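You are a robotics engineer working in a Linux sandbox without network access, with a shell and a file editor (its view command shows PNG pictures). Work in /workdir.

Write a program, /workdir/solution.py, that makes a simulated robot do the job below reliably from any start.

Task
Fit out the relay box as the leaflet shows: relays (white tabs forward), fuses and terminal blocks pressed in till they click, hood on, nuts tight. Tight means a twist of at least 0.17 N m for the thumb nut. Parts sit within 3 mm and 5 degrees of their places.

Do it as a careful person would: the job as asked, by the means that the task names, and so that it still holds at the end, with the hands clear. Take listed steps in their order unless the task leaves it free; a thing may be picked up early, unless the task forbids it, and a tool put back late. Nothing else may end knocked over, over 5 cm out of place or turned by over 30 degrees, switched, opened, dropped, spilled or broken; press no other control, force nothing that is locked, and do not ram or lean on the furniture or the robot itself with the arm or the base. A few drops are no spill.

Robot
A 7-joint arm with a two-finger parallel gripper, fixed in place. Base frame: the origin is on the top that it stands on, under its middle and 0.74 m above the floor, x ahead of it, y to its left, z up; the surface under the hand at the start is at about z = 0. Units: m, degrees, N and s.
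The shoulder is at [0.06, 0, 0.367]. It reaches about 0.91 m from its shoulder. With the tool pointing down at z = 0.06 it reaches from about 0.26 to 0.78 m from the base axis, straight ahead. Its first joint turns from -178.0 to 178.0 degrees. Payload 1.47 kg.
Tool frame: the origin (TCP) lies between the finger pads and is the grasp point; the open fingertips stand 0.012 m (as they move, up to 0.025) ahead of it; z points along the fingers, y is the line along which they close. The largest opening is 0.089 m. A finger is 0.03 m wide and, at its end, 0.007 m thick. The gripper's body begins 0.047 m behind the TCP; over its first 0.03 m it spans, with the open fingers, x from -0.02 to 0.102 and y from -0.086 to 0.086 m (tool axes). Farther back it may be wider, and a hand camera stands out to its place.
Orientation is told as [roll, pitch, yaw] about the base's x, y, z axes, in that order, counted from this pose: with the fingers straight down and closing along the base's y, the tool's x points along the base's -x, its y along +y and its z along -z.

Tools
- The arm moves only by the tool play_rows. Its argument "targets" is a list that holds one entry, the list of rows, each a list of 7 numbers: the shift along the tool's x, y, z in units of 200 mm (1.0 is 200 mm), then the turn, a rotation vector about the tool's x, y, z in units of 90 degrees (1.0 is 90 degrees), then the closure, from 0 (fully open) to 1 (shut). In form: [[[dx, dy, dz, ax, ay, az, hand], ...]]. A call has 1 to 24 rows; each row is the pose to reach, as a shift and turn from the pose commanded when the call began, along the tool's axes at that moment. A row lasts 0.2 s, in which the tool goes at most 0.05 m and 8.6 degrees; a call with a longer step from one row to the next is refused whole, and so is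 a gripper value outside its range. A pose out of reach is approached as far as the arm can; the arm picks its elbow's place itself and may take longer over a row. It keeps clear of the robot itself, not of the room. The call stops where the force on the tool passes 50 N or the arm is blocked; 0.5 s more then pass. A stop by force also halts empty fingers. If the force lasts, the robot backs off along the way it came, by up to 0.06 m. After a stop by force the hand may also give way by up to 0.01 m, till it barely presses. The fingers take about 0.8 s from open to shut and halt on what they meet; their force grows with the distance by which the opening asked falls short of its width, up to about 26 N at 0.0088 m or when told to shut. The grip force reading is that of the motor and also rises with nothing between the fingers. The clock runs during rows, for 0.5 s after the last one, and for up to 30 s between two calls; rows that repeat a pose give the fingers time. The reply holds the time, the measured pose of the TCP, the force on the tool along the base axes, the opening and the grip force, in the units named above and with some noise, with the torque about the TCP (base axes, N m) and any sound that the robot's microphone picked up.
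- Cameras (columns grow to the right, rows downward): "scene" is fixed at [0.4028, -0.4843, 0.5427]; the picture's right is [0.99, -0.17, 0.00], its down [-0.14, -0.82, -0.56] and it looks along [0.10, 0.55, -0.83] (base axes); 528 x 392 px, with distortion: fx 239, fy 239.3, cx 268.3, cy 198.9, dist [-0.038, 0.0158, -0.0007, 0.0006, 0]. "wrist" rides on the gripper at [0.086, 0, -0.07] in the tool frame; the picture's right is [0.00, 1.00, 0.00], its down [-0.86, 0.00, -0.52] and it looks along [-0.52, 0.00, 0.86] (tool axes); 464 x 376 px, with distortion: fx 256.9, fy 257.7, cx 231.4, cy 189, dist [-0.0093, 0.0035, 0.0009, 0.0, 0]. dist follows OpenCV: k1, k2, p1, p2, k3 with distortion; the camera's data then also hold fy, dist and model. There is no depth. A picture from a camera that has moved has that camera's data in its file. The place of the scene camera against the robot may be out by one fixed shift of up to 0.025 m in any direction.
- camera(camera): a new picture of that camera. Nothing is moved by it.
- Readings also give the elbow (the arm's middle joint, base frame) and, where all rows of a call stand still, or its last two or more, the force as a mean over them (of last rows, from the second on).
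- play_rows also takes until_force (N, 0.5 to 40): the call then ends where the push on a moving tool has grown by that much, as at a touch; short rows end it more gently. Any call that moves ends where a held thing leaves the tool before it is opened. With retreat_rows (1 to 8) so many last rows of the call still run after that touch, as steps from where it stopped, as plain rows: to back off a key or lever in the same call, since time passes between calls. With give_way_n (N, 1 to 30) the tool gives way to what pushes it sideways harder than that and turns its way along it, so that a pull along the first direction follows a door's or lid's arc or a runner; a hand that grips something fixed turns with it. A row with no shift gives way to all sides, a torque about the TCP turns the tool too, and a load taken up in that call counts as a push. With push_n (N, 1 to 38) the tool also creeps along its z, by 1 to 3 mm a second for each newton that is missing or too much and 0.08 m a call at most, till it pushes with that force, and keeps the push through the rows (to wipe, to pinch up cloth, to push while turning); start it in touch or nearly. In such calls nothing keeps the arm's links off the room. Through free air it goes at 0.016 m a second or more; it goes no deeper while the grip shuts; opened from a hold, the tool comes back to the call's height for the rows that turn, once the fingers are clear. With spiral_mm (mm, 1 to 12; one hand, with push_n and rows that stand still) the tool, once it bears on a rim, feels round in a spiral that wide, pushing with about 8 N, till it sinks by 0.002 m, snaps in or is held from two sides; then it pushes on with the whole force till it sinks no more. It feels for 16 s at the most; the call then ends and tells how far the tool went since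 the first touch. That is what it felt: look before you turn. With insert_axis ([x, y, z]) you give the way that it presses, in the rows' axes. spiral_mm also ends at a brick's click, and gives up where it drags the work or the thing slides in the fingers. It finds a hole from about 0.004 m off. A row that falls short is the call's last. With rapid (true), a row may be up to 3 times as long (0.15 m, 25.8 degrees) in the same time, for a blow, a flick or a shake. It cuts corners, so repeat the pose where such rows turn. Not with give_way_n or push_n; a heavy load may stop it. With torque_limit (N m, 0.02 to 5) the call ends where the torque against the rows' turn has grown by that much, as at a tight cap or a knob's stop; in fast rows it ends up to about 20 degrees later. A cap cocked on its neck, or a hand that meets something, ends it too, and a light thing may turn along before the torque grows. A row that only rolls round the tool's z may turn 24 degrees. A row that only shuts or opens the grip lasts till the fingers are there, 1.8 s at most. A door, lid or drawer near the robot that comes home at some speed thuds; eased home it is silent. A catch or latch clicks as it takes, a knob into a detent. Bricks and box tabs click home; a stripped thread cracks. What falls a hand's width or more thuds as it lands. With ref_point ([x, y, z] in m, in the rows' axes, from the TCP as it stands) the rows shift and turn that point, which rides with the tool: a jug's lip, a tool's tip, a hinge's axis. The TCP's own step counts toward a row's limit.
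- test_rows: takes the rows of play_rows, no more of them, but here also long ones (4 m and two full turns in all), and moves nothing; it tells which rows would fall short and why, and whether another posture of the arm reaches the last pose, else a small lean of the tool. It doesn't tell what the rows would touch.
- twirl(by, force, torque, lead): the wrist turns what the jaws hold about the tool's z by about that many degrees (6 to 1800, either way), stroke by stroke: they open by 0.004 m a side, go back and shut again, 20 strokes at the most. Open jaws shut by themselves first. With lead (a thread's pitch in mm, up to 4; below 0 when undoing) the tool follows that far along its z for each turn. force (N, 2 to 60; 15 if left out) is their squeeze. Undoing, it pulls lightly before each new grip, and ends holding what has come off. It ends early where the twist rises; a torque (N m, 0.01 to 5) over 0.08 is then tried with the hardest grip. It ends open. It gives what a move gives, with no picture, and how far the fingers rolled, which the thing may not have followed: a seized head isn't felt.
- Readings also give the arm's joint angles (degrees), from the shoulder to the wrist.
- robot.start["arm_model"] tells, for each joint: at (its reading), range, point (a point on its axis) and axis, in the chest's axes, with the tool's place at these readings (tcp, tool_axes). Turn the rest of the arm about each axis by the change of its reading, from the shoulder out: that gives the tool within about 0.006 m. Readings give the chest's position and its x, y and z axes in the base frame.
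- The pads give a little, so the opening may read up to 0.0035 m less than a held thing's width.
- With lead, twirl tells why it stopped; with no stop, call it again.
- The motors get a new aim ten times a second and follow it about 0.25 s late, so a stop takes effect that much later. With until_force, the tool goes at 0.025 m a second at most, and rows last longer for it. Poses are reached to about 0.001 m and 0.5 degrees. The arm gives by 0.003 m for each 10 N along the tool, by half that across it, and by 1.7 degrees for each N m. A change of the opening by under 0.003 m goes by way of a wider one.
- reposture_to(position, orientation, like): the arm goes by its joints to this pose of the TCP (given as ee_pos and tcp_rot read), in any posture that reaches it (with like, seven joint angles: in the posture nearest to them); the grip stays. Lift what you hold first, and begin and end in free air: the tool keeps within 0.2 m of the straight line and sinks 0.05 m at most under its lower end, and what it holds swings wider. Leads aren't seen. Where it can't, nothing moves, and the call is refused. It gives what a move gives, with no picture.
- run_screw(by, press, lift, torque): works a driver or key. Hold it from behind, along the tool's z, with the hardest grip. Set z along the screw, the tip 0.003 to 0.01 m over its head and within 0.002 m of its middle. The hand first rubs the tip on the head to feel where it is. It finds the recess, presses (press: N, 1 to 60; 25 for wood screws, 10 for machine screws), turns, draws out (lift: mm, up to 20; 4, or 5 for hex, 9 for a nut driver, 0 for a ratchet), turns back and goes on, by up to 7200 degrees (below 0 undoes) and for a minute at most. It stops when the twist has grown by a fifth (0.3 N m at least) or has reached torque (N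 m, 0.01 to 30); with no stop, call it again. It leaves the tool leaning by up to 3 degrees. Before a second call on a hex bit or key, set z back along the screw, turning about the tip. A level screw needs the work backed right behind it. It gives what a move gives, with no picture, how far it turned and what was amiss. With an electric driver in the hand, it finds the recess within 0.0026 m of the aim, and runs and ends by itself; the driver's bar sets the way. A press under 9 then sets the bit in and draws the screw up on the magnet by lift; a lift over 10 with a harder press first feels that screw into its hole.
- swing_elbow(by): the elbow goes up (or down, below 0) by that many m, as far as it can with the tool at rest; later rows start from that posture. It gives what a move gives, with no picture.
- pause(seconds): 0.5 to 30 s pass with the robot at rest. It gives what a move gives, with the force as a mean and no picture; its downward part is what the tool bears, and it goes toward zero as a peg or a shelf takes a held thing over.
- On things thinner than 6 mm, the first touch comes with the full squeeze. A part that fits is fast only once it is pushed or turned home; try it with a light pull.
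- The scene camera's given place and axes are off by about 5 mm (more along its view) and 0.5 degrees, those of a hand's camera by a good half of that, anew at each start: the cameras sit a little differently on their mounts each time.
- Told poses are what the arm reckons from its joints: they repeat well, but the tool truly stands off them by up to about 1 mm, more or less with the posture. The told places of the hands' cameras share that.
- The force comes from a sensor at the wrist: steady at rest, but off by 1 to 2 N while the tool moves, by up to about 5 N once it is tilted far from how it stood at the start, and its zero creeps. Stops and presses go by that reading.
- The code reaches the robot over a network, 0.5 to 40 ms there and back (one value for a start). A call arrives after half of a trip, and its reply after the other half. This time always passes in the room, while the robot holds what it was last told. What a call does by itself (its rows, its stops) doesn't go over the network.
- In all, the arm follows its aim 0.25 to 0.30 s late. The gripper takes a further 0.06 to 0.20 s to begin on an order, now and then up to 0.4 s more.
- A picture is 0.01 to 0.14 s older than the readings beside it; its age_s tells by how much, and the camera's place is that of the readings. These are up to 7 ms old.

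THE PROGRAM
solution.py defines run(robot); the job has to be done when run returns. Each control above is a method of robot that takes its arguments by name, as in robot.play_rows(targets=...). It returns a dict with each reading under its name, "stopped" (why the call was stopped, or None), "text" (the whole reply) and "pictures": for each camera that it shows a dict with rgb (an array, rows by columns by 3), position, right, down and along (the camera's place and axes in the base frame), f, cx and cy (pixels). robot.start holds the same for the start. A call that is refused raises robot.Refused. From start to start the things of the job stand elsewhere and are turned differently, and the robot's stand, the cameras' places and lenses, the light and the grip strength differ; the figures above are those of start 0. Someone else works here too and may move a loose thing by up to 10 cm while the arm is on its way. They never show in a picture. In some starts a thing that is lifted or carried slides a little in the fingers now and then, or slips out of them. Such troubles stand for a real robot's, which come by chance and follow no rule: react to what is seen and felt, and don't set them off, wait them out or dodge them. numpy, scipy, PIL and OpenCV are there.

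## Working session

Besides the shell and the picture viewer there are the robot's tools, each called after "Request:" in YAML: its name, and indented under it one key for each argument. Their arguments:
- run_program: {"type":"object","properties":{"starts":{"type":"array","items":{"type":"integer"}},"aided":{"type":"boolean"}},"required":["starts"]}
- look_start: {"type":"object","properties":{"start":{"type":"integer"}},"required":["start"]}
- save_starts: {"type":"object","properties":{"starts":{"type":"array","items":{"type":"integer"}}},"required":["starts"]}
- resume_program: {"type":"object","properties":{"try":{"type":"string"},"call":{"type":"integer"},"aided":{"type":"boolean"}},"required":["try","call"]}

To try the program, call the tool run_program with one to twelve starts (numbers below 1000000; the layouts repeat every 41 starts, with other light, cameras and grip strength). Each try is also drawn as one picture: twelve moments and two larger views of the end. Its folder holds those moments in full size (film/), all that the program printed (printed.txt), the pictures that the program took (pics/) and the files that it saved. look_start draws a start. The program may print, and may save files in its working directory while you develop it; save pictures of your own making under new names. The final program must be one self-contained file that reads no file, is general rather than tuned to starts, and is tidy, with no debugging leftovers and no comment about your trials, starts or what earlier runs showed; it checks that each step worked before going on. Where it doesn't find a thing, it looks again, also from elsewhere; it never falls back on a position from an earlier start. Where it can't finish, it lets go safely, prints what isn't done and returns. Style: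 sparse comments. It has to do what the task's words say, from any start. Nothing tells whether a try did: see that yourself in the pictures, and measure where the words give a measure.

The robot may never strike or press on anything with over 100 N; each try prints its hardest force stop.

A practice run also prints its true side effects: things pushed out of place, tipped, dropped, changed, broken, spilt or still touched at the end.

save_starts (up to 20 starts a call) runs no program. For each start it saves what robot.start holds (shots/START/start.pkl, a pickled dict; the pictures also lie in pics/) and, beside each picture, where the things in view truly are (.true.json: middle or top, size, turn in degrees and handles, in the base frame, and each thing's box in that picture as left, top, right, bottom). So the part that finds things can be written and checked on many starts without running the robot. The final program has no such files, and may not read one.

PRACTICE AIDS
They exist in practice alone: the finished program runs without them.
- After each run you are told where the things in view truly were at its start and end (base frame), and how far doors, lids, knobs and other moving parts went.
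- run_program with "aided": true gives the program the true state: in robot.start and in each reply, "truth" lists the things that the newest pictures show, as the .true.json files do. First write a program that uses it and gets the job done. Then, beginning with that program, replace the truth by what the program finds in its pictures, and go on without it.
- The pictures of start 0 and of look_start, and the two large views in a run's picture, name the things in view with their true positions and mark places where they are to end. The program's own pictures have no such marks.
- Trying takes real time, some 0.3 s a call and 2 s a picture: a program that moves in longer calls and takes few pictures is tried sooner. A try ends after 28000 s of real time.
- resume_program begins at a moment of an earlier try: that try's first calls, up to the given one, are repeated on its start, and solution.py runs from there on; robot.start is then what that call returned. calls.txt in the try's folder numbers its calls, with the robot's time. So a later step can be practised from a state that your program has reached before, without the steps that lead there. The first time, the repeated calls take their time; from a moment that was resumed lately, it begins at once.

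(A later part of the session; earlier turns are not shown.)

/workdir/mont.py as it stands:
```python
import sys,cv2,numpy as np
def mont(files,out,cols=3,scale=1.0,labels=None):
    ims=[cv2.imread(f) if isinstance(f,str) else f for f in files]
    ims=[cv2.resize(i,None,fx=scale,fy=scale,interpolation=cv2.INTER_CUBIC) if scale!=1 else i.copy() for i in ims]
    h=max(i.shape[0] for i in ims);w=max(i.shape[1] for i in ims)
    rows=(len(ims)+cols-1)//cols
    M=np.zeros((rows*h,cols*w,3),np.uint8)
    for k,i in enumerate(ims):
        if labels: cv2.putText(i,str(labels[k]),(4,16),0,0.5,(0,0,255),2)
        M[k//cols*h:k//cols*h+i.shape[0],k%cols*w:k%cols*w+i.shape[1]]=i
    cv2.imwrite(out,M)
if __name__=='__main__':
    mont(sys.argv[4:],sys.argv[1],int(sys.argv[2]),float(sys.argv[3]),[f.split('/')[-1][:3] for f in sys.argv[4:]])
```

Request:
run_program:
  starts: [0,3,10]
  aided: true

```text
start 0: the program ran to its end; ended at 77 s after 79 calls; force stops 0; side effects: none; picture: runs/006_start0/film.png
truly, at the start (base frame, m): clear hood middle [0.346, 0.17, 0.044], turned -45.0 degrees; blue relay middle [0.662, -0.035, 0.026], turned 177.0 degrees; orange relay middle [0.618, -0.335, 0.026], turned -103.0 degrees; orange relay middle [0.711, -0.156, 0.026], turned -33.0 degrees; blue relay middle [0.627, 0.019, 0.026], turned 101.0 degrees; red fuse middle [0.529, -0.373, 0.005], turned 128.0 degrees; yellow fuse middle [0.326, -0.013, 0.013], turned 62.0 degrees; purple fuse middle [0.484, -0.308, 0.005], turned 109.0 degrees; white fuse middle [0.766, -0.149, 0.013], turned -156.0 degrees; six-way terminal block middle [0.659, -0.382, 0.021], turned 41.0 degrees; three-way terminal block middle [0.566, -0.335, 0.021], turned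 160.0 degrees; five-way terminal block middle [0.717, -0.33, 0.021], turned 133.0 degrees; four-way terminal block middle [0.365, -0.093, 0.021], turned 103.0 degrees; thumb nut middle [0.315, -0.101, 0.009], turned -64.0 degrees; thumb nut middle [0.274, -0.022, 0.015], turned 48.0 degrees; relay kit board middle [0.488, -0.035, 0.009], turned -45.0 degrees
truly, at the end (base frame, m): clear hood middle [0.346, 0.17, 0.044], turned -45.0 degrees; blue relay middle [0.662, -0.035, 0.026], turned 177.0 degrees; orange relay middle [0.618, -0.335, 0.026], turned -103.0 degrees; orange relay middle [0.711, -0.156, 0.026], turned -33.0 degrees; blue relay middle [0.627, 0.019, 0.026], turned 101.0 degrees; red fuse middle [0.529, -0.373, 0.005], turned 128.0 degrees; yellow fuse middle [0.326, -0.013, 0.013], turned 62.0 degrees; purple fuse middle [0.484, -0.308, 0.005], turned 109.0 degrees; white fuse middle [0.766, -0.149, 0.013], turned -156.0 degrees; six-way terminal block middle [0.659, -0.382, 0.021], turned 41.0 degrees; three-way terminal block middle [0.566, -0.335, 0.021], turned 160.0 degrees; five-way terminal block middle [0.717, -0.33, 0.021], turned 133.0 degrees; four-way terminal block middle [0.365, -0.093, 0.021], turned 103.0 degrees; thumb nut middle [0.315, -0.101, 0.009], turned -64.0 degrees; thumb nut middle [0.274, -0.022, 0.015], turned 48.0 degrees; relay box leaflet middle [0.677, 0.154, 0.133], turned -45.0 degrees
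0.50214214, -0.02085786,  0.025     ]), 0.21, 225, 70) [-0.0005  0.0001 -0.001 ] [-79.8, 40.7, 70.0, 136.6, -56.2, 34.3, -12.7] 15.5 None 3.5
5 (array([ 0.50214214, -0.02085786,  0.025     ]), 0.21, -45, 59) [ 0.0004 -0.0002 -0.0002] [-76.9, 51.9, 77.9, 132.3, -65.7, 57.6, -91.0] 19.3 None 5.1
6 (array([ 0.50214214, -0.02085786,  0.03      ]), 0.25, 45, 30) [0.0004 0.0001 0.0002] [-73.5, 7.8, 51.0, 151.3, 60.9, 24.2, 55.0] 24.5 None 7.0
7 (array([ 0.50214214, -0.02085786,  0.02      ]), 0.16, 45, 80) [-0.0008 -0.0001 -0.0007] [22.6, 35.3, -18.3, 113.9, -3.6, 49.0, 143.5] 29.2 None 5.7
8 (array([ 0.50214214, -0.07742641,  0.02      ]), 0.15, 45, 80) [ 0.0011 -0.0001  0.    ] [18.6, 37.0, -20.6, 114.1, -3.5, 46.0, 138.0] 32.6 None 3.9
9 (array([ 0.44557359, -0.02085786,  0.02      ]), 0.15, 45, 80) [-0.0002  0.0006 -0.0002] [33.1, 31.4, -26.8, 126.4, 1.5, 42.4, 141.5] 36.1 None 4.3
10 (array([ 0.57992388, -0.07035534,  0.07      ]), 0.15, 45, 40) [ 0.0004 -0.0004 -0.0002] [-12.4, 23.8, 1.1, 125.0, 38.1, 25.2, 89.5] 39.9 None 4.2
11 (array([ 0.65770563, -0.20470563,  0.01      ]), 0.25, 45, 88) [-0.0001 -0.0005 -0.0007] [-1.9, 67.7, -15.8, 42.1, -9.0, 88.1, 126.5] 44.2 None 5.4
12 (array([ 0.65770563, -0.20470563,  0.01      ]), 0.22, 135, 70) [-0.0003 -0.0005 -0.0003] [-42.1, 44.7, 29.1, 94.6, -39.5, 40.9, 52.8] 47.3 None 4.0
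13 (array([ 0.65770563, -0.20470563,  0.01      ]), 0.22, 45, 35) [ 0.0019 -0.0004  0.0007] [-56.5, 45.2, 29.1, 101.0, 6.6, 33.8, 93.8] 50.7 None 3.3
14 (array([0.34657864, 0.17006097, 0.06      ]), 0.2, 45, 88) [ 0.0003 -0.0004  0.0005] [49.5, 19.2, -15.4, 122.7, -0.3, 67.4, 169.2] 55.4 None 5.7
15 (array([0.34657864, 0.17006097, 0.06      ]), 0.2, 135, 50) [-0.0003 -0.0003 -0.0006] [34.8, -2.1, -12.9, 151.1, 13.2, 35.6, 55.8] 59.1 None 4.4
16 (array([0.34657864, 0.17006097, 0.06      ]), 0.2, 225, 70) [ 0.0008 -0.001   0.0002] [66.1, -15.3, -43.3, 165.2, -22.0, 16.8, -1.6] 61.8 None 2.9
17 ([0.274, -0.022, 0.015], 0.14, 135, 59) [ 0.0005 -0.      0.0002] [58.6, -74.5, -105.6, 172.0, -103.2, 72.6, 95.4] 65.4 None 5.6
18 ([0.274, -0.022, 0.015], 0.16, 180, 45) [-0.0009  0.0002  0.0002] [90.6, -17.6, -105.7, 162.9, -38.8, 33.0, 22.8] 69.9 None 5.7
19 (array([0.7072031 , 0.04278175, 0.07      ]), 0.15, 45, 45) [-0.0006 -0.0004  0.0004] [27.4, 47.4, -32.7, 92.1, 49.3, 44.6, 105.2] 74.5 None 4.8
20 (array([0.67184776, 0.07813708, 0.07      ]), 0.145, 45, 45) [0.0001 0.0011 0.0005] [28.9, 41.2, -26.9, 100.7, 44.1, 38.0, 110.2] 77.4 None 3.8

start 3: the program ran to its end; ended at 72 s after 47 calls; force stops 0; side effects: none; picture: runs/006_start3/film.png
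truly, at the start (base frame, m): clear hood middle [0.342, 0.257, 0.044], turned -157.0 degrees; blue relay middle [0.667, -0.021, 0.026], turned 27.0 degrees; orange relay middle [0.541, -0.364, 0.008], turned -138.0 degrees; orange relay middle [0.585, -0.13, 0.016], turned 8.0 degrees; blue relay middle [0.604, -0.209, 0.026], turned 63.0 degrees; red fuse middle [0.713, -0.064, 0.013], turned -7.0 degrees; yellow fuse middle [0.681, -0.29, 0.013], turned 12.0 degrees; purple fuse middle [0.429, -0.165, 0.013], turned -162.0 degrees; white fuse middle [0.72, -0.225, 0.013], turned -114.0 degrees; six-way terminal block middle [0.634, -0.354, 0.021], turned -67.0 degrees; three-way terminal block middle [0.447, 0.136, 0.021], turned -172.0 degrees; five-way terminal block middle [0.78, -0.146, 0.021], turned 127.0 degrees; four-way terminal block middle [0.803, -0.231, 0.021], turned 164.0 degrees; thumb nut middle [0.262, 0.138, 0.015], turned 130.0 degrees; thumb nut middle [0.409, -0.109, 0.015], turned 50.0 degrees; relay kit board middle [0.488, -0.035, 0.009], turned -45.0 degrees
truly, at the end (base frame, m): clear hood middle [0.342, 0.257, 0.044], turned -157.0 degrees; blue relay middle [0.667, -0.021, 0.026], turned 27.0 degrees; orange relay middle [0.541, -0.364, 0.008], turned -138.0 degrees; orange relay middle [0.585, -0.13, 0.016], turned 8.0 degrees; blue relay middle [0.604, -0.209, 0.026], turned 63.0 degrees; red fuse middle [0.713, -0.064, 0.013], turned -7.0 degrees; yellow fuse middle [0.681, -0.29, 0.013], turned 12.0 degrees; purple fuse middle [0.429, -0.165, 0.013], turned -162.0 degrees; white fuse middle [0.72, -0.225, 0.013], turned -114.0 degrees; three-way terminal block middle [0.447, 0.136, 0.021], turned -172.0 degrees; five-way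 terminal block middle [0.78, -0.146, 0.021], turned 127.0 degrees; four-way terminal block middle [0.803, -0.231, 0.021], turned 164.0 degrees; thumb nut middle [0.262, 0.138, 0.015], turned 130.0 degrees; thumb nut middle [0.409, -0.109, 0.015], turned 50.0 degrees; relay kit board middle [0.488, -0.035, 0.009], turned -45.0 degrees; relay box base middle [0.502, -0.021, 0.047], turned -45.0 degrees
0 ([0.541, -0.364, 0.008], 0.14, np.float64(46.06622582162297), 85) [0.001  0.0007 0.0011] [-16.3, 57.5, -13.4, 80.5, -16.8, 53.0, 120.5] 4.4 None 4.3
1 ([0.541, -0.364, 0.008], 0.15, np.float64(56.06622582162297), 50) [ 0.0003 -0.0011  0.0004] [-46.7, 48.0, 8.4, 92.3, 4.0, 41.1, 80.0] 9.2 None 5.8
2 ([0.541, -0.364, 0.008], 0.15, np.float64(-123.93377417837704), 55) [ 0.0005 -0.0001  0.0023] [-60.5, 51.8, 29.4, 91.9, -38.4, 46.4, -68.9] 16.3 None 8.8
3 ([0.585, -0.13, 0.016], 0.14, np.float64(67.47119229084849), 85) [0.0008 0.0002 0.0005] [12.2, 47.7, -16.9, 98.7, -16.3, 46.3, 124.4] 23.2 None 8.8
4 ([0.585, -0.13, 0.016], 0.15, np.float64(77.47119229084849), 50) [-0.0001  0.0002 -0.0003] [-22.6, 37.5, 6.6, 110.2, 8.9, 33.8, 77.7] 28.1 None 5.6
5 ([0.585, -0.13, 0.016], 0.15, np.float64(-102.52880770915151), 55) [ 0.0006  0.0004 -0.0003] [-57.2, 52.1, 49.3, 106.9, -58.1, 50.1, -53.6] 34.0 None 6.7
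6 ([0.713, -0.064, 0.013], 0.14, np.float64(74.87078695073559), 85) [ 0.0026 -0.0027  0.0068] [-15.8, 76.8, 45.8, 53.3, -69.3, 81.5, 134.1] 41.0 None 8.4
7 ([0.713, -0.064, 0.013], 0.15, np.float64(84.87078695073559), 50) [-0.     -0.0014  0.0005] [-36.0, 66.4, 42.9, 73.2, -36.8, 55.6, 103.8] 45.7 None 5.1
8 ([0.713, -0.064, 0.013], 0.15, np.float64(-95.12921304926441), 55) [0.     0.0003 0.0006] [-21.9, 59.4, 25.4, 74.2, -32.9, 53.4, -72.3] 53.9 None 8.8
9 ([0.429, -0.165, 0.013], 0.14, np.float64(58.96248897457818), 85) [ 0.0002  0.0006 -0.0009] [20.4, 34.0, -29.0, 131.4, -15.6, 30.7, 129.5] 61.1 None 8.2
10 ([0.429, -0.165, 0.013], 0.15, np.float64(68.96248897457818), 50) [ 0.0002 -0.0007  0.    ] [-28.0, 21.2, 2.4, 140.2, 22.3, 20.9, 64.3] 65.5 None 4.7
11 ([0.429, -0.165, 0.013], 0.15, np.float64(-111.03751102542182), 55) [ 0.0004 -0.0001 -0.0002] [-30.2, 21.0, 4.8, 141.4, -17.9, 18.3, -77.3] 71.8 None 8.0

start 10: the program ran to its end; ended at 76 s after 56 calls; force stops 0; side effects: none; picture: runs/006_start10/film.png
truly, at the start (base frame, m): clear hood middle [0.267, 0.334, 0.044], turned 49.0 degrees; blue relay middle [0.559, 0.074, 0.026], turned -51.0 degrees; orange relay middle [0.411, -0.253, 0.008], turned 16.0 degrees; orange relay middle [0.74, -0.129, 0.026], turned -166.0 degrees; blue relay middle [0.532, -0.153, 0.026], turned 22.0 degrees; red fuse middle [0.393, -0.06, 0.013], turned -43.0 degrees; yellow fuse middle [0.276, 0.121, 0.013], turned 36.0 degrees; purple fuse middle [0.618, -0.231, 0.013], turned 70.0 degrees; white fuse middle [0.291, 0.032, 0.013], turned 179.0 degrees; six-way terminal block middle [0.695, -0.281, 0.007], turned -133.0 degrees; three-way terminal block middle [0.616, -0.038, 0.017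], turned -74.0 degrees; five-way terminal block middle [0.344, -0.033, 0.021], turned -10.0 degrees; four-way terminal block middle [0.698, -0.104, 0.021], turned -69.0 degrees; thumb nut middle [0.272, -0.137, 0.007], turned -34.0 degrees; thumb nut middle [0.217, 0.125, 0.015], turned -150.0 degrees; address label middle [0.696, -0.393, 0.075], turned -45.0 degrees
truly, at the end (base frame, m): clear hood middle [0.267, 0.334, 0.044], turned 49.0 degrees; blue relay middle [0.559, 0.074, 0.026], turned -51.0 degrees; orange relay middle [0.411, -0.253, 0.008], turned 16.0 degrees; orange relay middle [0.74, -0.129, 0.026], turned -166.0 degrees; blue relay middle [0.532, -0.153, 0.026], turned 22.0 degrees; red fuse middle [0.393, -0.06, 0.013], turned -43.0 degrees; yellow fuse middle [0.276, 0.121, 0.013], turned 36.0 degrees; purple fuse middle [0.618, -0.231, 0.013], turned 70.0 degrees; white fuse middle [0.291, 0.032, 0.013], turned 179.0 degrees; six-way terminal block middle [0.695, -0.281, 0.007], turned -133.0 degrees; three-way terminal block middle [0.616, -0.038, 0.017], turned -83.0 degrees; five-way terminal block middle [0.344, -0.033, 0.021], turned -10.0 degrees; four-way terminal block middle [0.698, -0.104, 0.021], turned -69.0 degrees; thumb nut middle [0.272, -0.137, 0.007], turned -34.0 degrees; thumb nut middle [0.217, 0.125, 0.015], turned -150.0 degrees; relay box base middle [0.431, 0.049, 0.047], turned -45.0 degrees
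0 ([0.411, -0.253, 0.008], 0.14, np.float64(48.3847203980892), 85) [ 0.0012 -0.0001 -0.0001] [-17.7, 33.7, -5.1, 124.1, -37.6, 37.7, 142.8] 2.7 None 3.3
1 ([0.411, -0.253, 0.008], 0.15, np.float64(58.3847203980892), 50) [-0.0001 -0.0004 -0.0001] [-53.0, 26.0, 13.9, 134.7, 7.4, 21.7, 74.2] 7.2 None 5.7
2 ([0.411, -0.253, 0.008], 0.15, np.float64(-121.6152796019108), 55) [ 0.0001  0.0001 -0.0002] [-83.9, 36.1, 44.8, 131.5, -57.7, 34.3, -51.5] 13.1 None 7.5
3 ([0.393, -0.06, 0.013], 0.14, np.float64(71.3195815749287), 85) [0.0005 0.0004 0.0007] [-88.0, -82.0, 110.0, 137.8, 73.0, 60.6, 73.9] 19.0 None 7.8
4 ([0.393, -0.06, 0.013], 0.15, np.float64(81.3195815749287), 50) [0.0002 0.0001 0.0002] [-35.5, 14.9, 21.8, 154.0, 14.7, 13.5, 69.8] 23.8 None 6.4
5 ([0.393, -0.06, 0.013], 0.15, np.float64(-98.6804184250713), 55) [ 0.0002 -0.0004 -0.0008] [10.2, 14.6, -17.7, 155.3, 2.8, 10.8, -91.2] 29.8 None 6.8
6 ([0.618, -0.231, 0.013], 0.14, np.float64(59.504940153354866), 85) [ 0.0008 -0.      0.0009] [23.1, 72.1, -51.2, 78.7, 29.9, 57.4, 96.4] 36.3 None 8.0
7 ([0.618, -0.231, 0.013], 0.15, np.float64(69.50494015335487), 50) [ 0.001  -0.0003  0.0001] [-8.5, 49.5, -20.1, 91.1, 33.9, 46.6, 63.9] 40.3 None 4.4
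8 ([0.618, -0.231, 0.013], 0.15, np.float64(-110.49505984664513), 55) [ 0.0001 -0.0003 -0.0003] [-32.8, 47.4, 12.9, 93.1, -20.3, 41.7, -78.0] 46.3 None 5.7
9 refused it found no way there; nothing moved
10 ([0.695, -0.281, 0.007], 0.15, np.float64(67.98570155213535), 50) [ 0.009  -0.0038  0.0162] [-18.6, 66.9, -15.1, 55.3, 26.4, 59.2, 73.6] 52.5 None 6.3
11 ([0.695, -0.281, 0.007], 0.15, np.float64(-112.01429844786465), 55) [ 0.008  -0.0042  0.0153] [-32.0, 66.1, 16.4, 57.2, -22.2, 57.0, -81.3] 59.0 None 7.8
12 ([0.616, -0.038, 0.017], 0.14, np.float64(76.4699933121073), 85) [ 0.0006 -0.0002 -0.0008] [35.5, 55.9, -34.1, 93.7, 5.6, 47.9, 111.5] 65.8 None 8.1
13 ([0.616, -0.038, 0.017], 0.15, np.float64(86.4699933121073), 50) [-0.0004 -0.0007  0.0001] [4.7, 40.1, -11.9, 105.5, 27.0, 38.3, 67.0] 69.7 None 4.5
14 ([0.616, -0.038, 0.017], 0.15, np.float64(-93.5300066878927), 55) [ 0.0002  0.0003 -0.0005] [-27.7, 43.3, 26.6, 104.8, -34.4, 40.5, -66.9] 75.6 None 7.6
```

```bash
cd /workdir; ls runs; for r in runs/00[6-9]*; do cut -c1-230 $r/printed.txt; done
```

```text
002_start1
005_start0
006_start0
006_start10
006_start3
0 (array([ 0.50214214, -0.02085786,  0.025     ]), 0.21, 45, 85) [ 0.0001 -0.0001  0.0004] [26.9, 32.1, -22.1, 109.5, -5.5, 61.1, 144.2] 3.1 None 3.4
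1 (array([ 0.50214214, -0.02085786,  0.025     ]), 0.21, 90, 59) [ 0.0005  0.0003 -0.0004] [-24.0, 16.0, 18.0, 133.9, -9.4, 31.4, 91.6] 6.5 None 4.9
2 (array([ 0.50214214, -0.02085786,  0.025     ]), 0.21, 135, 59) [0.0002 0.0001 0.0003] [-39.8, 21.0, 34.6, 130.2, -21.4, 34.2, 56.0] 9.6 None 3.6
3 (array([ 0.50214214, -0.02085786,  0.025     ]), 0.21, 180, 59) [0.0004 0.0008 0.    ] [-54.7, 29.4, 52.0, 127.5, -36.7, 39.6, 23.7] 12.5 None 4.3
4 (array([ 0.50214214, -0.02085786,  0.025     ]), 0.21, 225, 70) [-0.0005  0.0001 -0.001 ] [-79.8, 40.7, 70.0, 136.6, -56.2, 34.3, -12.7] 15.5 None 3.5
5 (array([ 0.50214214, -0.02085786,  0.025     ]), 0.21, -45, 59) [ 0.0004 -0.0002 -0.0002] [-76.9, 51.9, 77.9, 132.3, -65.7, 57.6, -91.0] 19.3 None 5.1
6 (array([ 0.50214214, -0.02085786,  0.03      ]), 0.25, 45, 30) [0.0004 0.0001 0.0002] [-73.5, 7.8, 51.0, 151.3, 60.9, 24.2, 55.0] 24.5 None 7.0
7 (array([ 0.50214214, -0.02085786,  0.02      ]), 0.16, 45, 80) [-0.0008 -0.0001 -0.0007] [22.6, 35.3, -18.3, 113.9, -3.6, 49.0, 143.5] 29.2 None 5.7
8 (array([ 0.50214214, -0.07742641,  0.02      ]), 0.15, 45, 80) [ 0.0011 -0.0001  0.    ] [18.6, 37.0, -20.6, 114.1, -3.5, 46.0, 138.0] 32.6 None 3.9
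9 (array([ 0.44557359, -0.02085786,  0.02      ]), 0.15, 45, 80) [-0.0002  0.0006 -0.0002] [33.1, 31.4, -26.8, 126.4, 1.5, 42.4, 141.5] 36.1 None 4.3
10 (array([ 0.57992388, -0.07035534,  0.07      ]), 0.15, 45, 40) [ 0.0004 -0.0004 -0.0002] [-12.4, 23.8, 1.1, 125.0, 38.1, 25.2, 89.5] 39.9 None 4.2
11 (array([ 0.65770563, -0.20470563,  0.01      ]), 0.25, 45, 88) [-0.0001 -0.0005 -0.0007] [-1.9, 67.7, -15.8, 42.1, -9.0, 88.1, 126.5] 44.2 None 5.4
12 (array([ 0.65770563, -0.20470563,  0.01      ]), 0.22, 135, 70) [-0.0003 -0.0005 -0.0003] [-42.1, 44.7, 29.1, 94.6, -39.5, 40.9, 52.8] 47.3 None 4.0
13 (array([ 0.65770563, -0.20470563,  0.01      ]), 0.22, 45, 35) [ 0.0019 -0.0004  0.0007] [-56.5, 45.2, 29.1, 101.0, 6.6, 33.8, 93.8] 50.7 None 3.3
14 (array([0.34657864, 0.17006097, 0.06      ]), 0.2, 45, 88) [ 0.0003 -0.0004  0.0005] [49.5, 19.2, -15.4, 122.7, -0.3, 67.4, 169.2] 55.4 None 5.7
15 (array([0.34657864, 0.17006097, 0.06      ]), 0.2, 135, 50) [-0.0003 -0.0003 -0.0006] [34.8, -2.1, -12.9, 151.1, 13.2, 35.6, 55.8] 59.1 None 4.4
16 (array([0.34657864, 0.17006097, 0.06      ]), 0.2, 225, 70) [ 0.0008 -0.001   0.0002] [66.1, -15.3, -43.3, 165.2, -22.0, 16.8, -1.6] 61.8 None 2.9
17 ([0.274, -0.022, 0.015], 0.14, 135, 59) [ 0.0005 -0.      0.0002] [58.6, -74.5, -105.6, 172.0, -103.2, 72.6, 95.4] 65.4 None 5.6
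18 ([0.274, -0.022, 0.015], 0.16, 180, 45) [-0.0009  0.0002  0.0002] [90.6, -17.6, -105.7, 162.9, -38.8, 33.0, 22.8] 69.9 None 5.7
19 (array([0.7072031 , 0.04278175, 0.07      ]), 0.15, 45, 45) [-0.0006 -0.0004  0.0004] [27.4, 47.4, -32.7, 92.1, 49.3, 44.6, 105.2] 74.5 None 4.8
20 (array([0.67184776, 0.07813708, 0.07      ]), 0.145, 45, 45) [0.0001 0.0011 0.0005] [28.9, 41.2, -26.9, 100.7, 44.1, 38.0, 110.2] 77.4 None 3.8
0 ([0.411, -0.253, 0.008], 0.14, np.float64(48.3847203980892), 85) [ 0.0012 -0.0001 -0.0001] [-17.7, 33.7, -5.1, 124.1, -37.6, 37.7, 142.8] 2.7 None 3.3
1 ([0.411, -0.253, 0.008], 0.15, np.float64(58.3847203980892), 50) [-0.0001 -0.0004 -0.0001] [-53.0, 26.0, 13.9, 134.7, 7.4, 21.7, 74.2] 7.2 None 5.7
2 ([0.411, -0.253, 0.008], 0.15, np.float64(-121.6152796019108), 55) [ 0.0001  0.0001 -0.0002] [-83.9, 36.1, 44.8, 131.5, -57.7, 34.3, -51.5] 13.1 None 7.5
3 ([0.393, -0.06, 0.013], 0.14, np.float64(71.3195815749287), 85) [0.0005 0.0004 0.0007] [-88.0, -82.0, 110.0, 137.8, 73.0, 60.6, 73.9] 19.0 None 7.8
4 ([0.393, -0.06, 0.013], 0.15, np.float64(81.3195815749287), 50) [0.0002 0.0001 0.0002] [-35.5, 14.9, 21.8, 154.0, 14.7, 13.5, 69.8] 23.8 None 6.4
5 ([0.393, -0.06, 0.013], 0.15, np.float64(-98.6804184250713), 55) [ 0.0002 -0.0004 -0.0008] [10.2, 14.6, -17.7, 155.3, 2.8, 10.8, -91.2] 29.8 None 6.8
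6 ([0.618, -0.231, 0.013], 0.14, np.float64(59.504940153354866), 85) [ 0.0008 -0.      0.0009] [23.1, 72.1, -51.2, 78.7, 29.9, 57.4, 96.4] 36.3 None 8.0
7 ([0.618, -0.231, 0.013], 0.15, np.float64(69.50494015335487), 50) [ 0.001  -0.0003  0.0001] [-8.5, 49.5, -20.1, 91.1, 33.9, 46.6, 63.9] 40.3 None 4.4
8 ([0.618, -0.231, 0.013], 0.15, np.float64(-110.49505984664513), 55) [ 0.0001 -0.0003 -0.0003] [-32.8, 47.4, 12.9, 93.1, -20.3, 41.7, -78.0] 46.3 None 5.7
9 refused it found no way there; nothing moved
10 ([0.695, -0.281, 0.007], 0.15, np.float64(67.98570155213535), 50) [ 0.009  -0.0038  0.0162] [-18.6, 66.9, -15.1, 55.3, 26.4, 59.2, 73.6] 52.5 None 6.3
11 ([0.695, -0.281, 0.007], 0.15, np.float64(-112.01429844786465), 55) [ 0.008  -0.0042  0.0153] [-32.0, 66.1, 16.4, 57.2, -22.2, 57.0, -81.3] 59.0 None 7.8
12 ([0.616, -0.038, 0.017], 0.14, np.float64(76.4699933121073), 85) [ 0.0006 -0.0002 -0.0008] [35.5, 55.9, -34.1, 93.7, 5.6, 47.9, 111.5] 65.8 None 8.1
13 ([0.616, -0.038, 0.017], 0.15, np.float64(86.4699933121073), 50) [-0.0004 -0.0007  0.0001] [4.7, 40.1, -11.9, 105.5, 27.0, 38.3, 67.0] 69.7 None 4.5
14 ([0.616, -0.038, 0.017], 0.15, np.float64(-93.5300066878927), 55) [ 0.0002  0.0003 -0.0005] [-27.7, 43.3, 26.6, 104.8, -34.4, 40.5, -66.9] 75.6 None 7.6
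0 ([0.541, -0.364, 0.008], 0.14, np.float64(46.06622582162297), 85) [0.001  0.0007 0.0011] [-16.3, 57.5, -13.4, 80.5, -16.8, 53.0, 120.5] 4.4 None 4.3
1 ([0.541, -0.364, 0.008], 0.15, np.float64(56.06622582162297), 50) [ 0.0003 -0.0011  0.0004] [-46.7, 48.0, 8.4, 92.3, 4.0, 41.1, 80.0] 9.2 None 5.8
2 ([0.541, -0.364, 0.008], 0.15, np.float64(-123.93377417837704), 55) [ 0.0005 -0.0001  0.0023] [-60.5, 51.8, 29.4, 91.9, -38.4, 46.4, -68.9] 16.3 None 8.8
3 ([0.585, -0.13, 0.016], 0.14, np.float64(67.47119229084849), 85) [0.0008 0.0002 0.0005] [12.2, 47.7, -16.9, 98.7, -16.3, 46.3, 124.4] 23.2 None 8.8
4 ([0.585, -0.13, 0.016], 0.15, np.float64(77.47119229084849), 50) [-0.0001  0.0002 -0.0003] [-22.6, 37.5, 6.6, 110.2, 8.9, 33.8, 77.7] 28.1 None 5.6
5 ([0.585, -0.13, 0.016], 0.15, np.float64(-102.52880770915151), 55) [ 0.0006  0.0004 -0.0003] [-57.2, 52.1, 49.3, 106.9, -58.1, 50.1, -53.6] 34.0 None 6.7
6 ([0.713, -0.064, 0.013], 0.14, np.float64(74.87078695073559), 85) [ 0.0026 -0.0027  0.0068] [-15.8, 76.8, 45.8, 53.3, -69.3, 81.5, 134.1] 41.0 None 8.4
7 ([0.713, -0.064, 0.013], 0.15, np.float64(84.87078695073559), 50) [-0.     -0.0014  0.0005] [-36.0, 66.4, 42.9, 73.2, -36.8, 55.6, 103.8] 45.7 None 5.1
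8 ([0.713, -0.064, 0.013], 0.15, np.float64(-95.12921304926441), 55) [0.     0.0003 0.0006] [-21.9, 59.4, 25.4, 74.2, -32.9, 53.4, -72.3] 53.9 None 8.8
9 ([0.429, -0.165, 0.013], 0.14, np.float64(58.96248897457818), 85) [ 0.0002  0.0006 -0.0009] [20.4, 34.0, -29.0, 131.4, -15.6, 30.7, 129.5] 61.1 None 8.2
10 ([0.429, -0.165, 0.013], 0.15, np.float64(68.96248897457818), 50) [ 0.0002 -0.0007  0.    ] [-28.0, 21.2, 2.4, 140.2, 22.3, 20.9, 64.3] 65.5 None 4.7
11 ([0.429, -0.165, 0.013], 0.15, np.float64(-111.03751102542182), 55) [ 0.0004 -0.0001 -0.0002] [-30.2, 21.0, 4.8, 141.4, -17.9, 18.3, -77.3] 71.8 None 8.0
```

```bash
cd /workdir; cat > crop.py <<'E'
import pickle,cv2,numpy as np
from mont import mont
def load(run,i): return pickle.load(open(f'runs/{run}/v{i}.pkl','rb'))
def crop(P,c=None,r=50,s=5,flip=False):
    im=P['rgb'][:,:,::-1]
    c=c or (P['cx'],P['cy'])
    if np.isscalar(r): r=(r,r)
    M=np.array([[s,0,-(c[0]-r[0])*s],[0,s,-(c[1]-r[1])*s]],float)
    o=cv2.warpAffine(im,M,(int(2*r[0]*s),int(2*r[1]*s)),flags=cv2.INTER_CUBIC)
    return o[::-1,::-1].copy() if flip else o
E
python3 -c "
from crop import *
I=[0,1,2,3,6,7]
mont([crop(load('006_start0',i),r=(200,140),s=2.2,flip=True) for i in I],'v/m.png',2,1,I)
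I=[(3,k) for k in (0,1,2,3,4,5,9,10,11)]+[(10,k) for k in (1,2,4,5,10,11,12,13,14)]+[(0,17),(0,18)]
mont([crop(load(f'006_start{s}',i),r=50,s=3.5,flip=True) for s,i in I],'v/m2.png',5,1,I)
"
```

```text
(no output)
```

View /workdir/v/m.png

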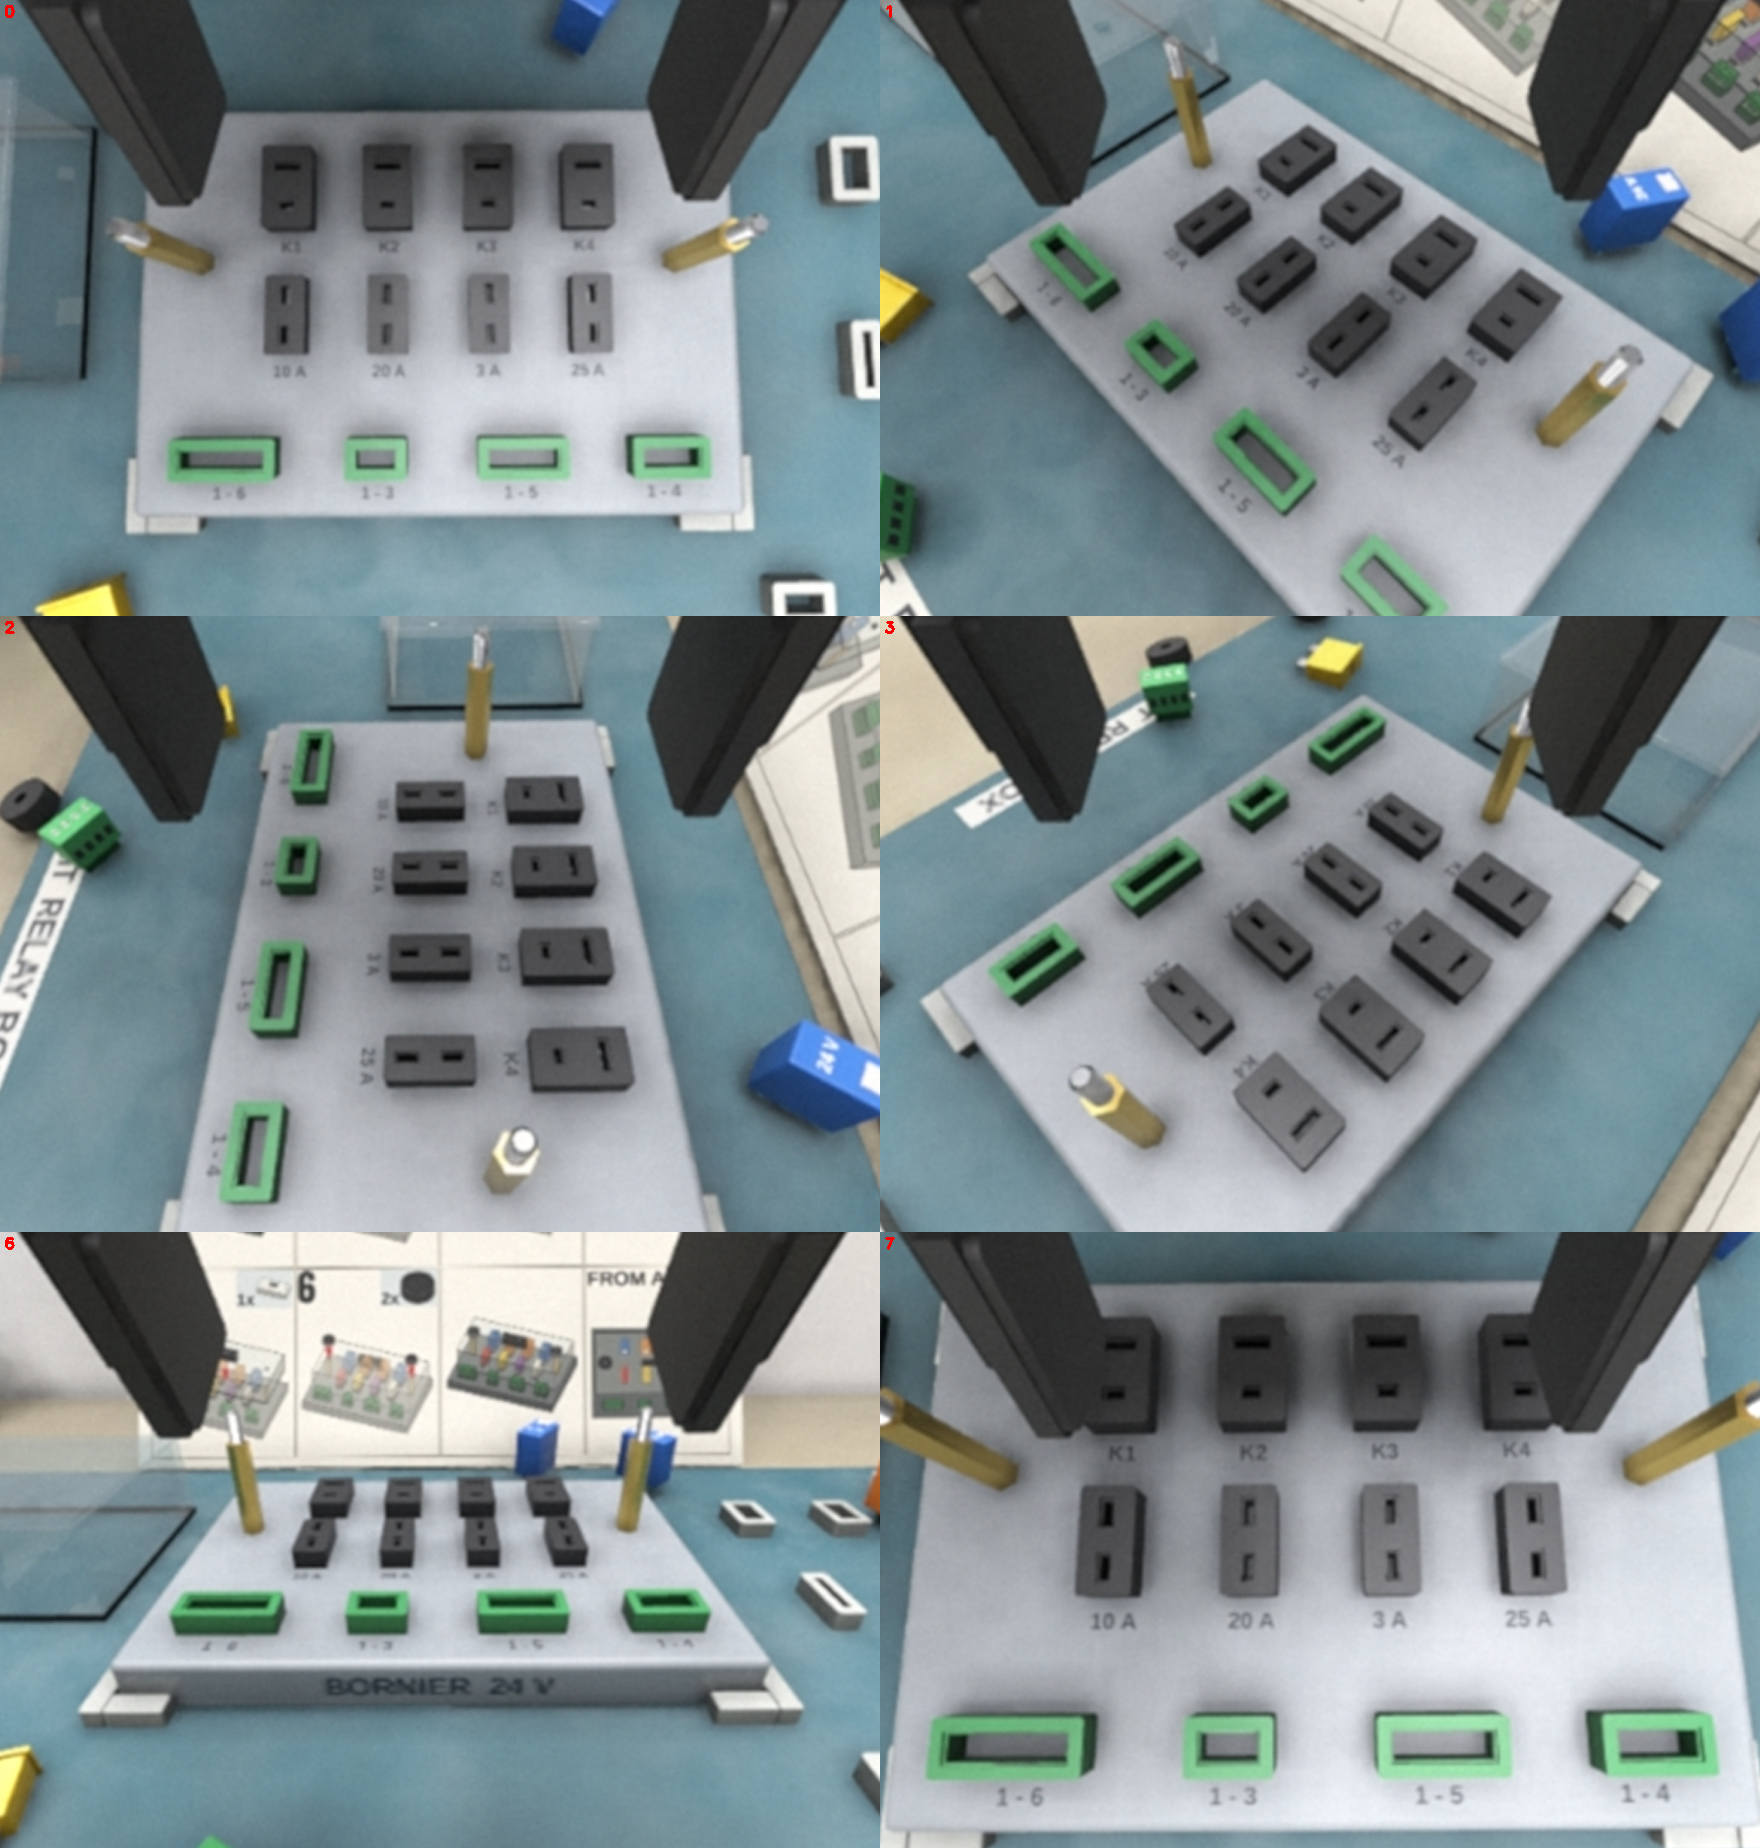

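View /workdir/v/m2.png

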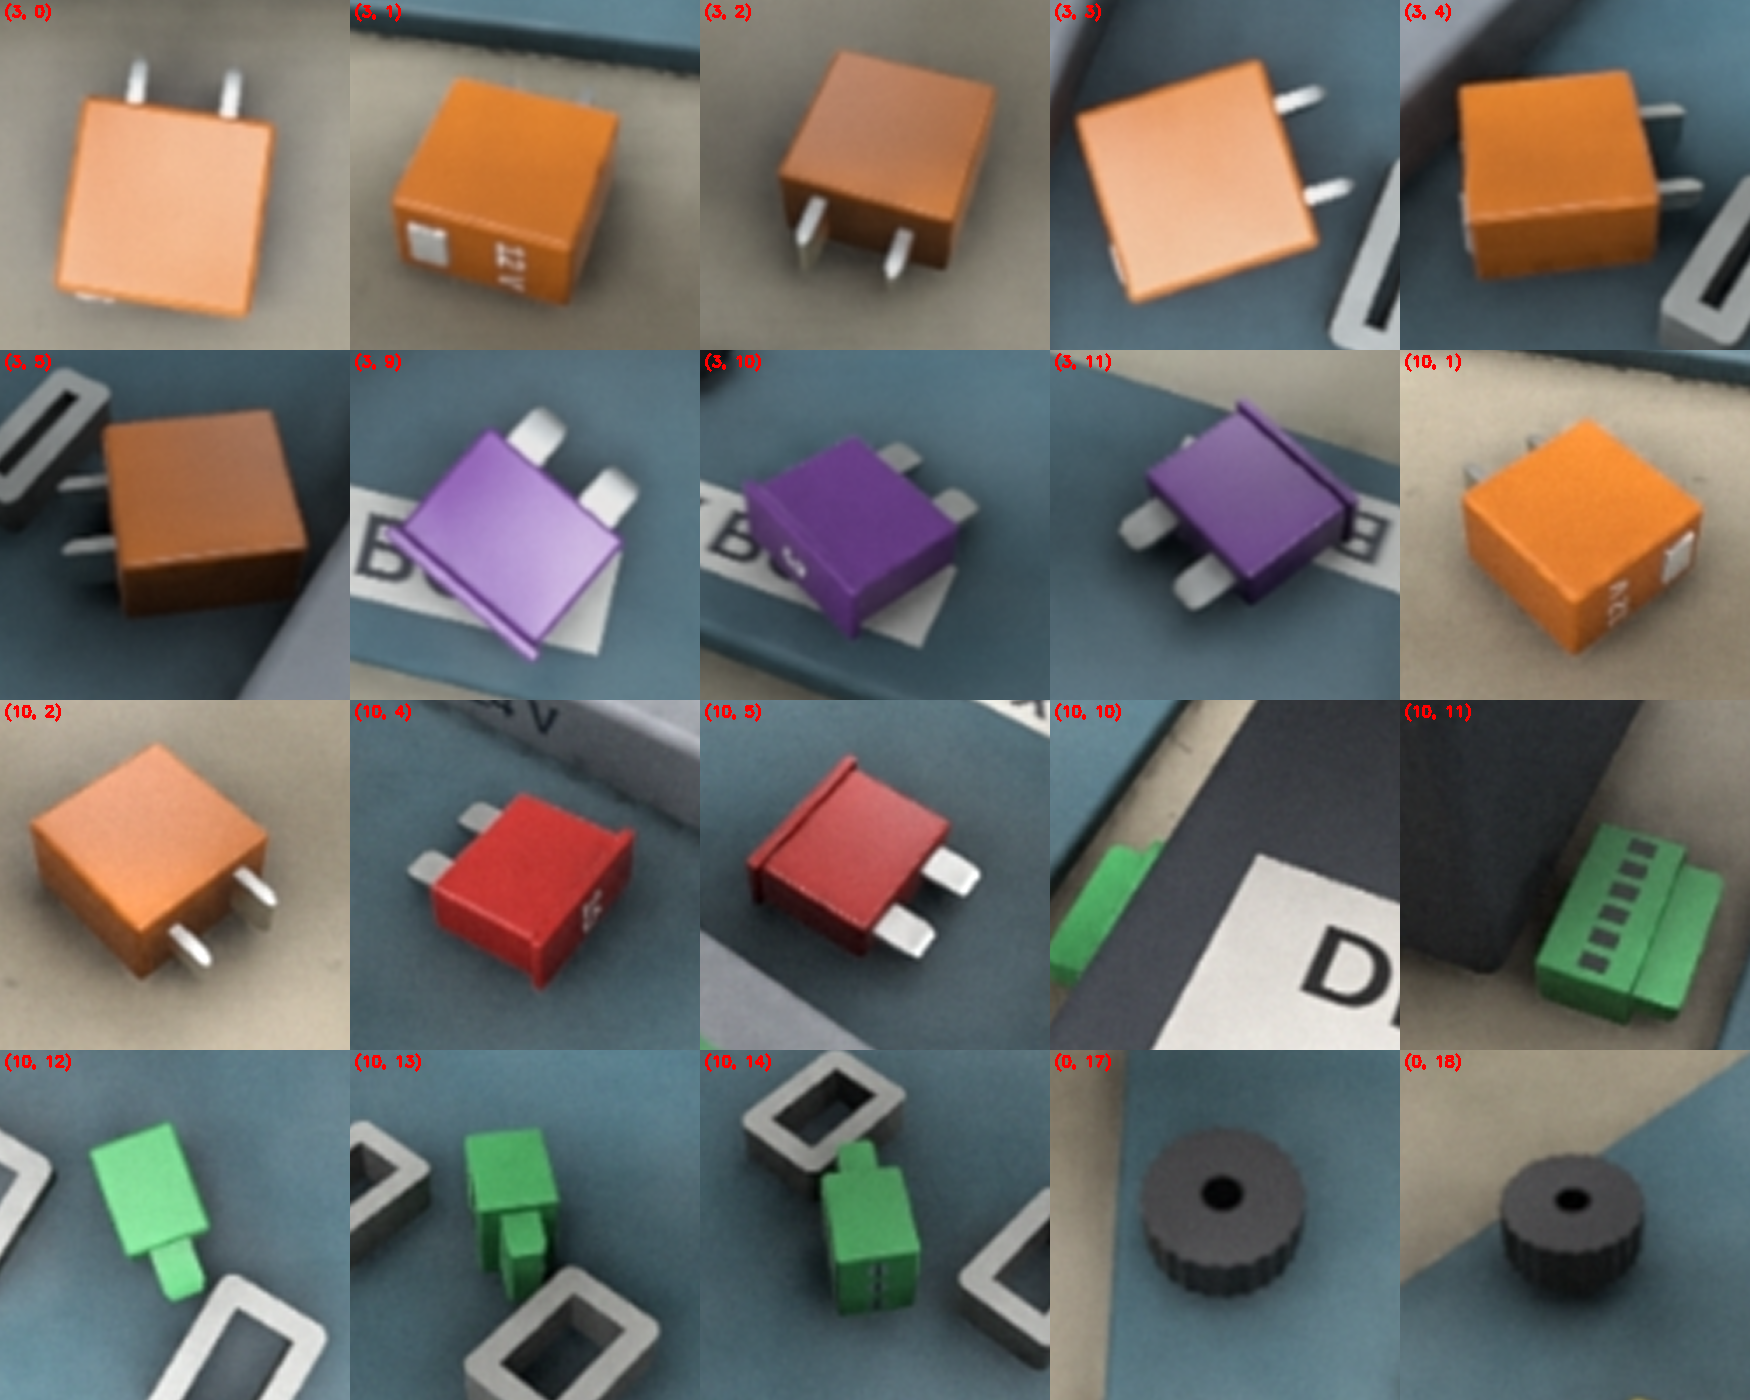

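```bash
cd /workdir; python3 -c "
from crop import *
I=[10,11,14,15,19,20]
mont([crop(load('006_start0',i),r=(200,150),s=2,flip=True) for i in I],'v/m.png',2,1,I)
"
```

```text
(no output)
```

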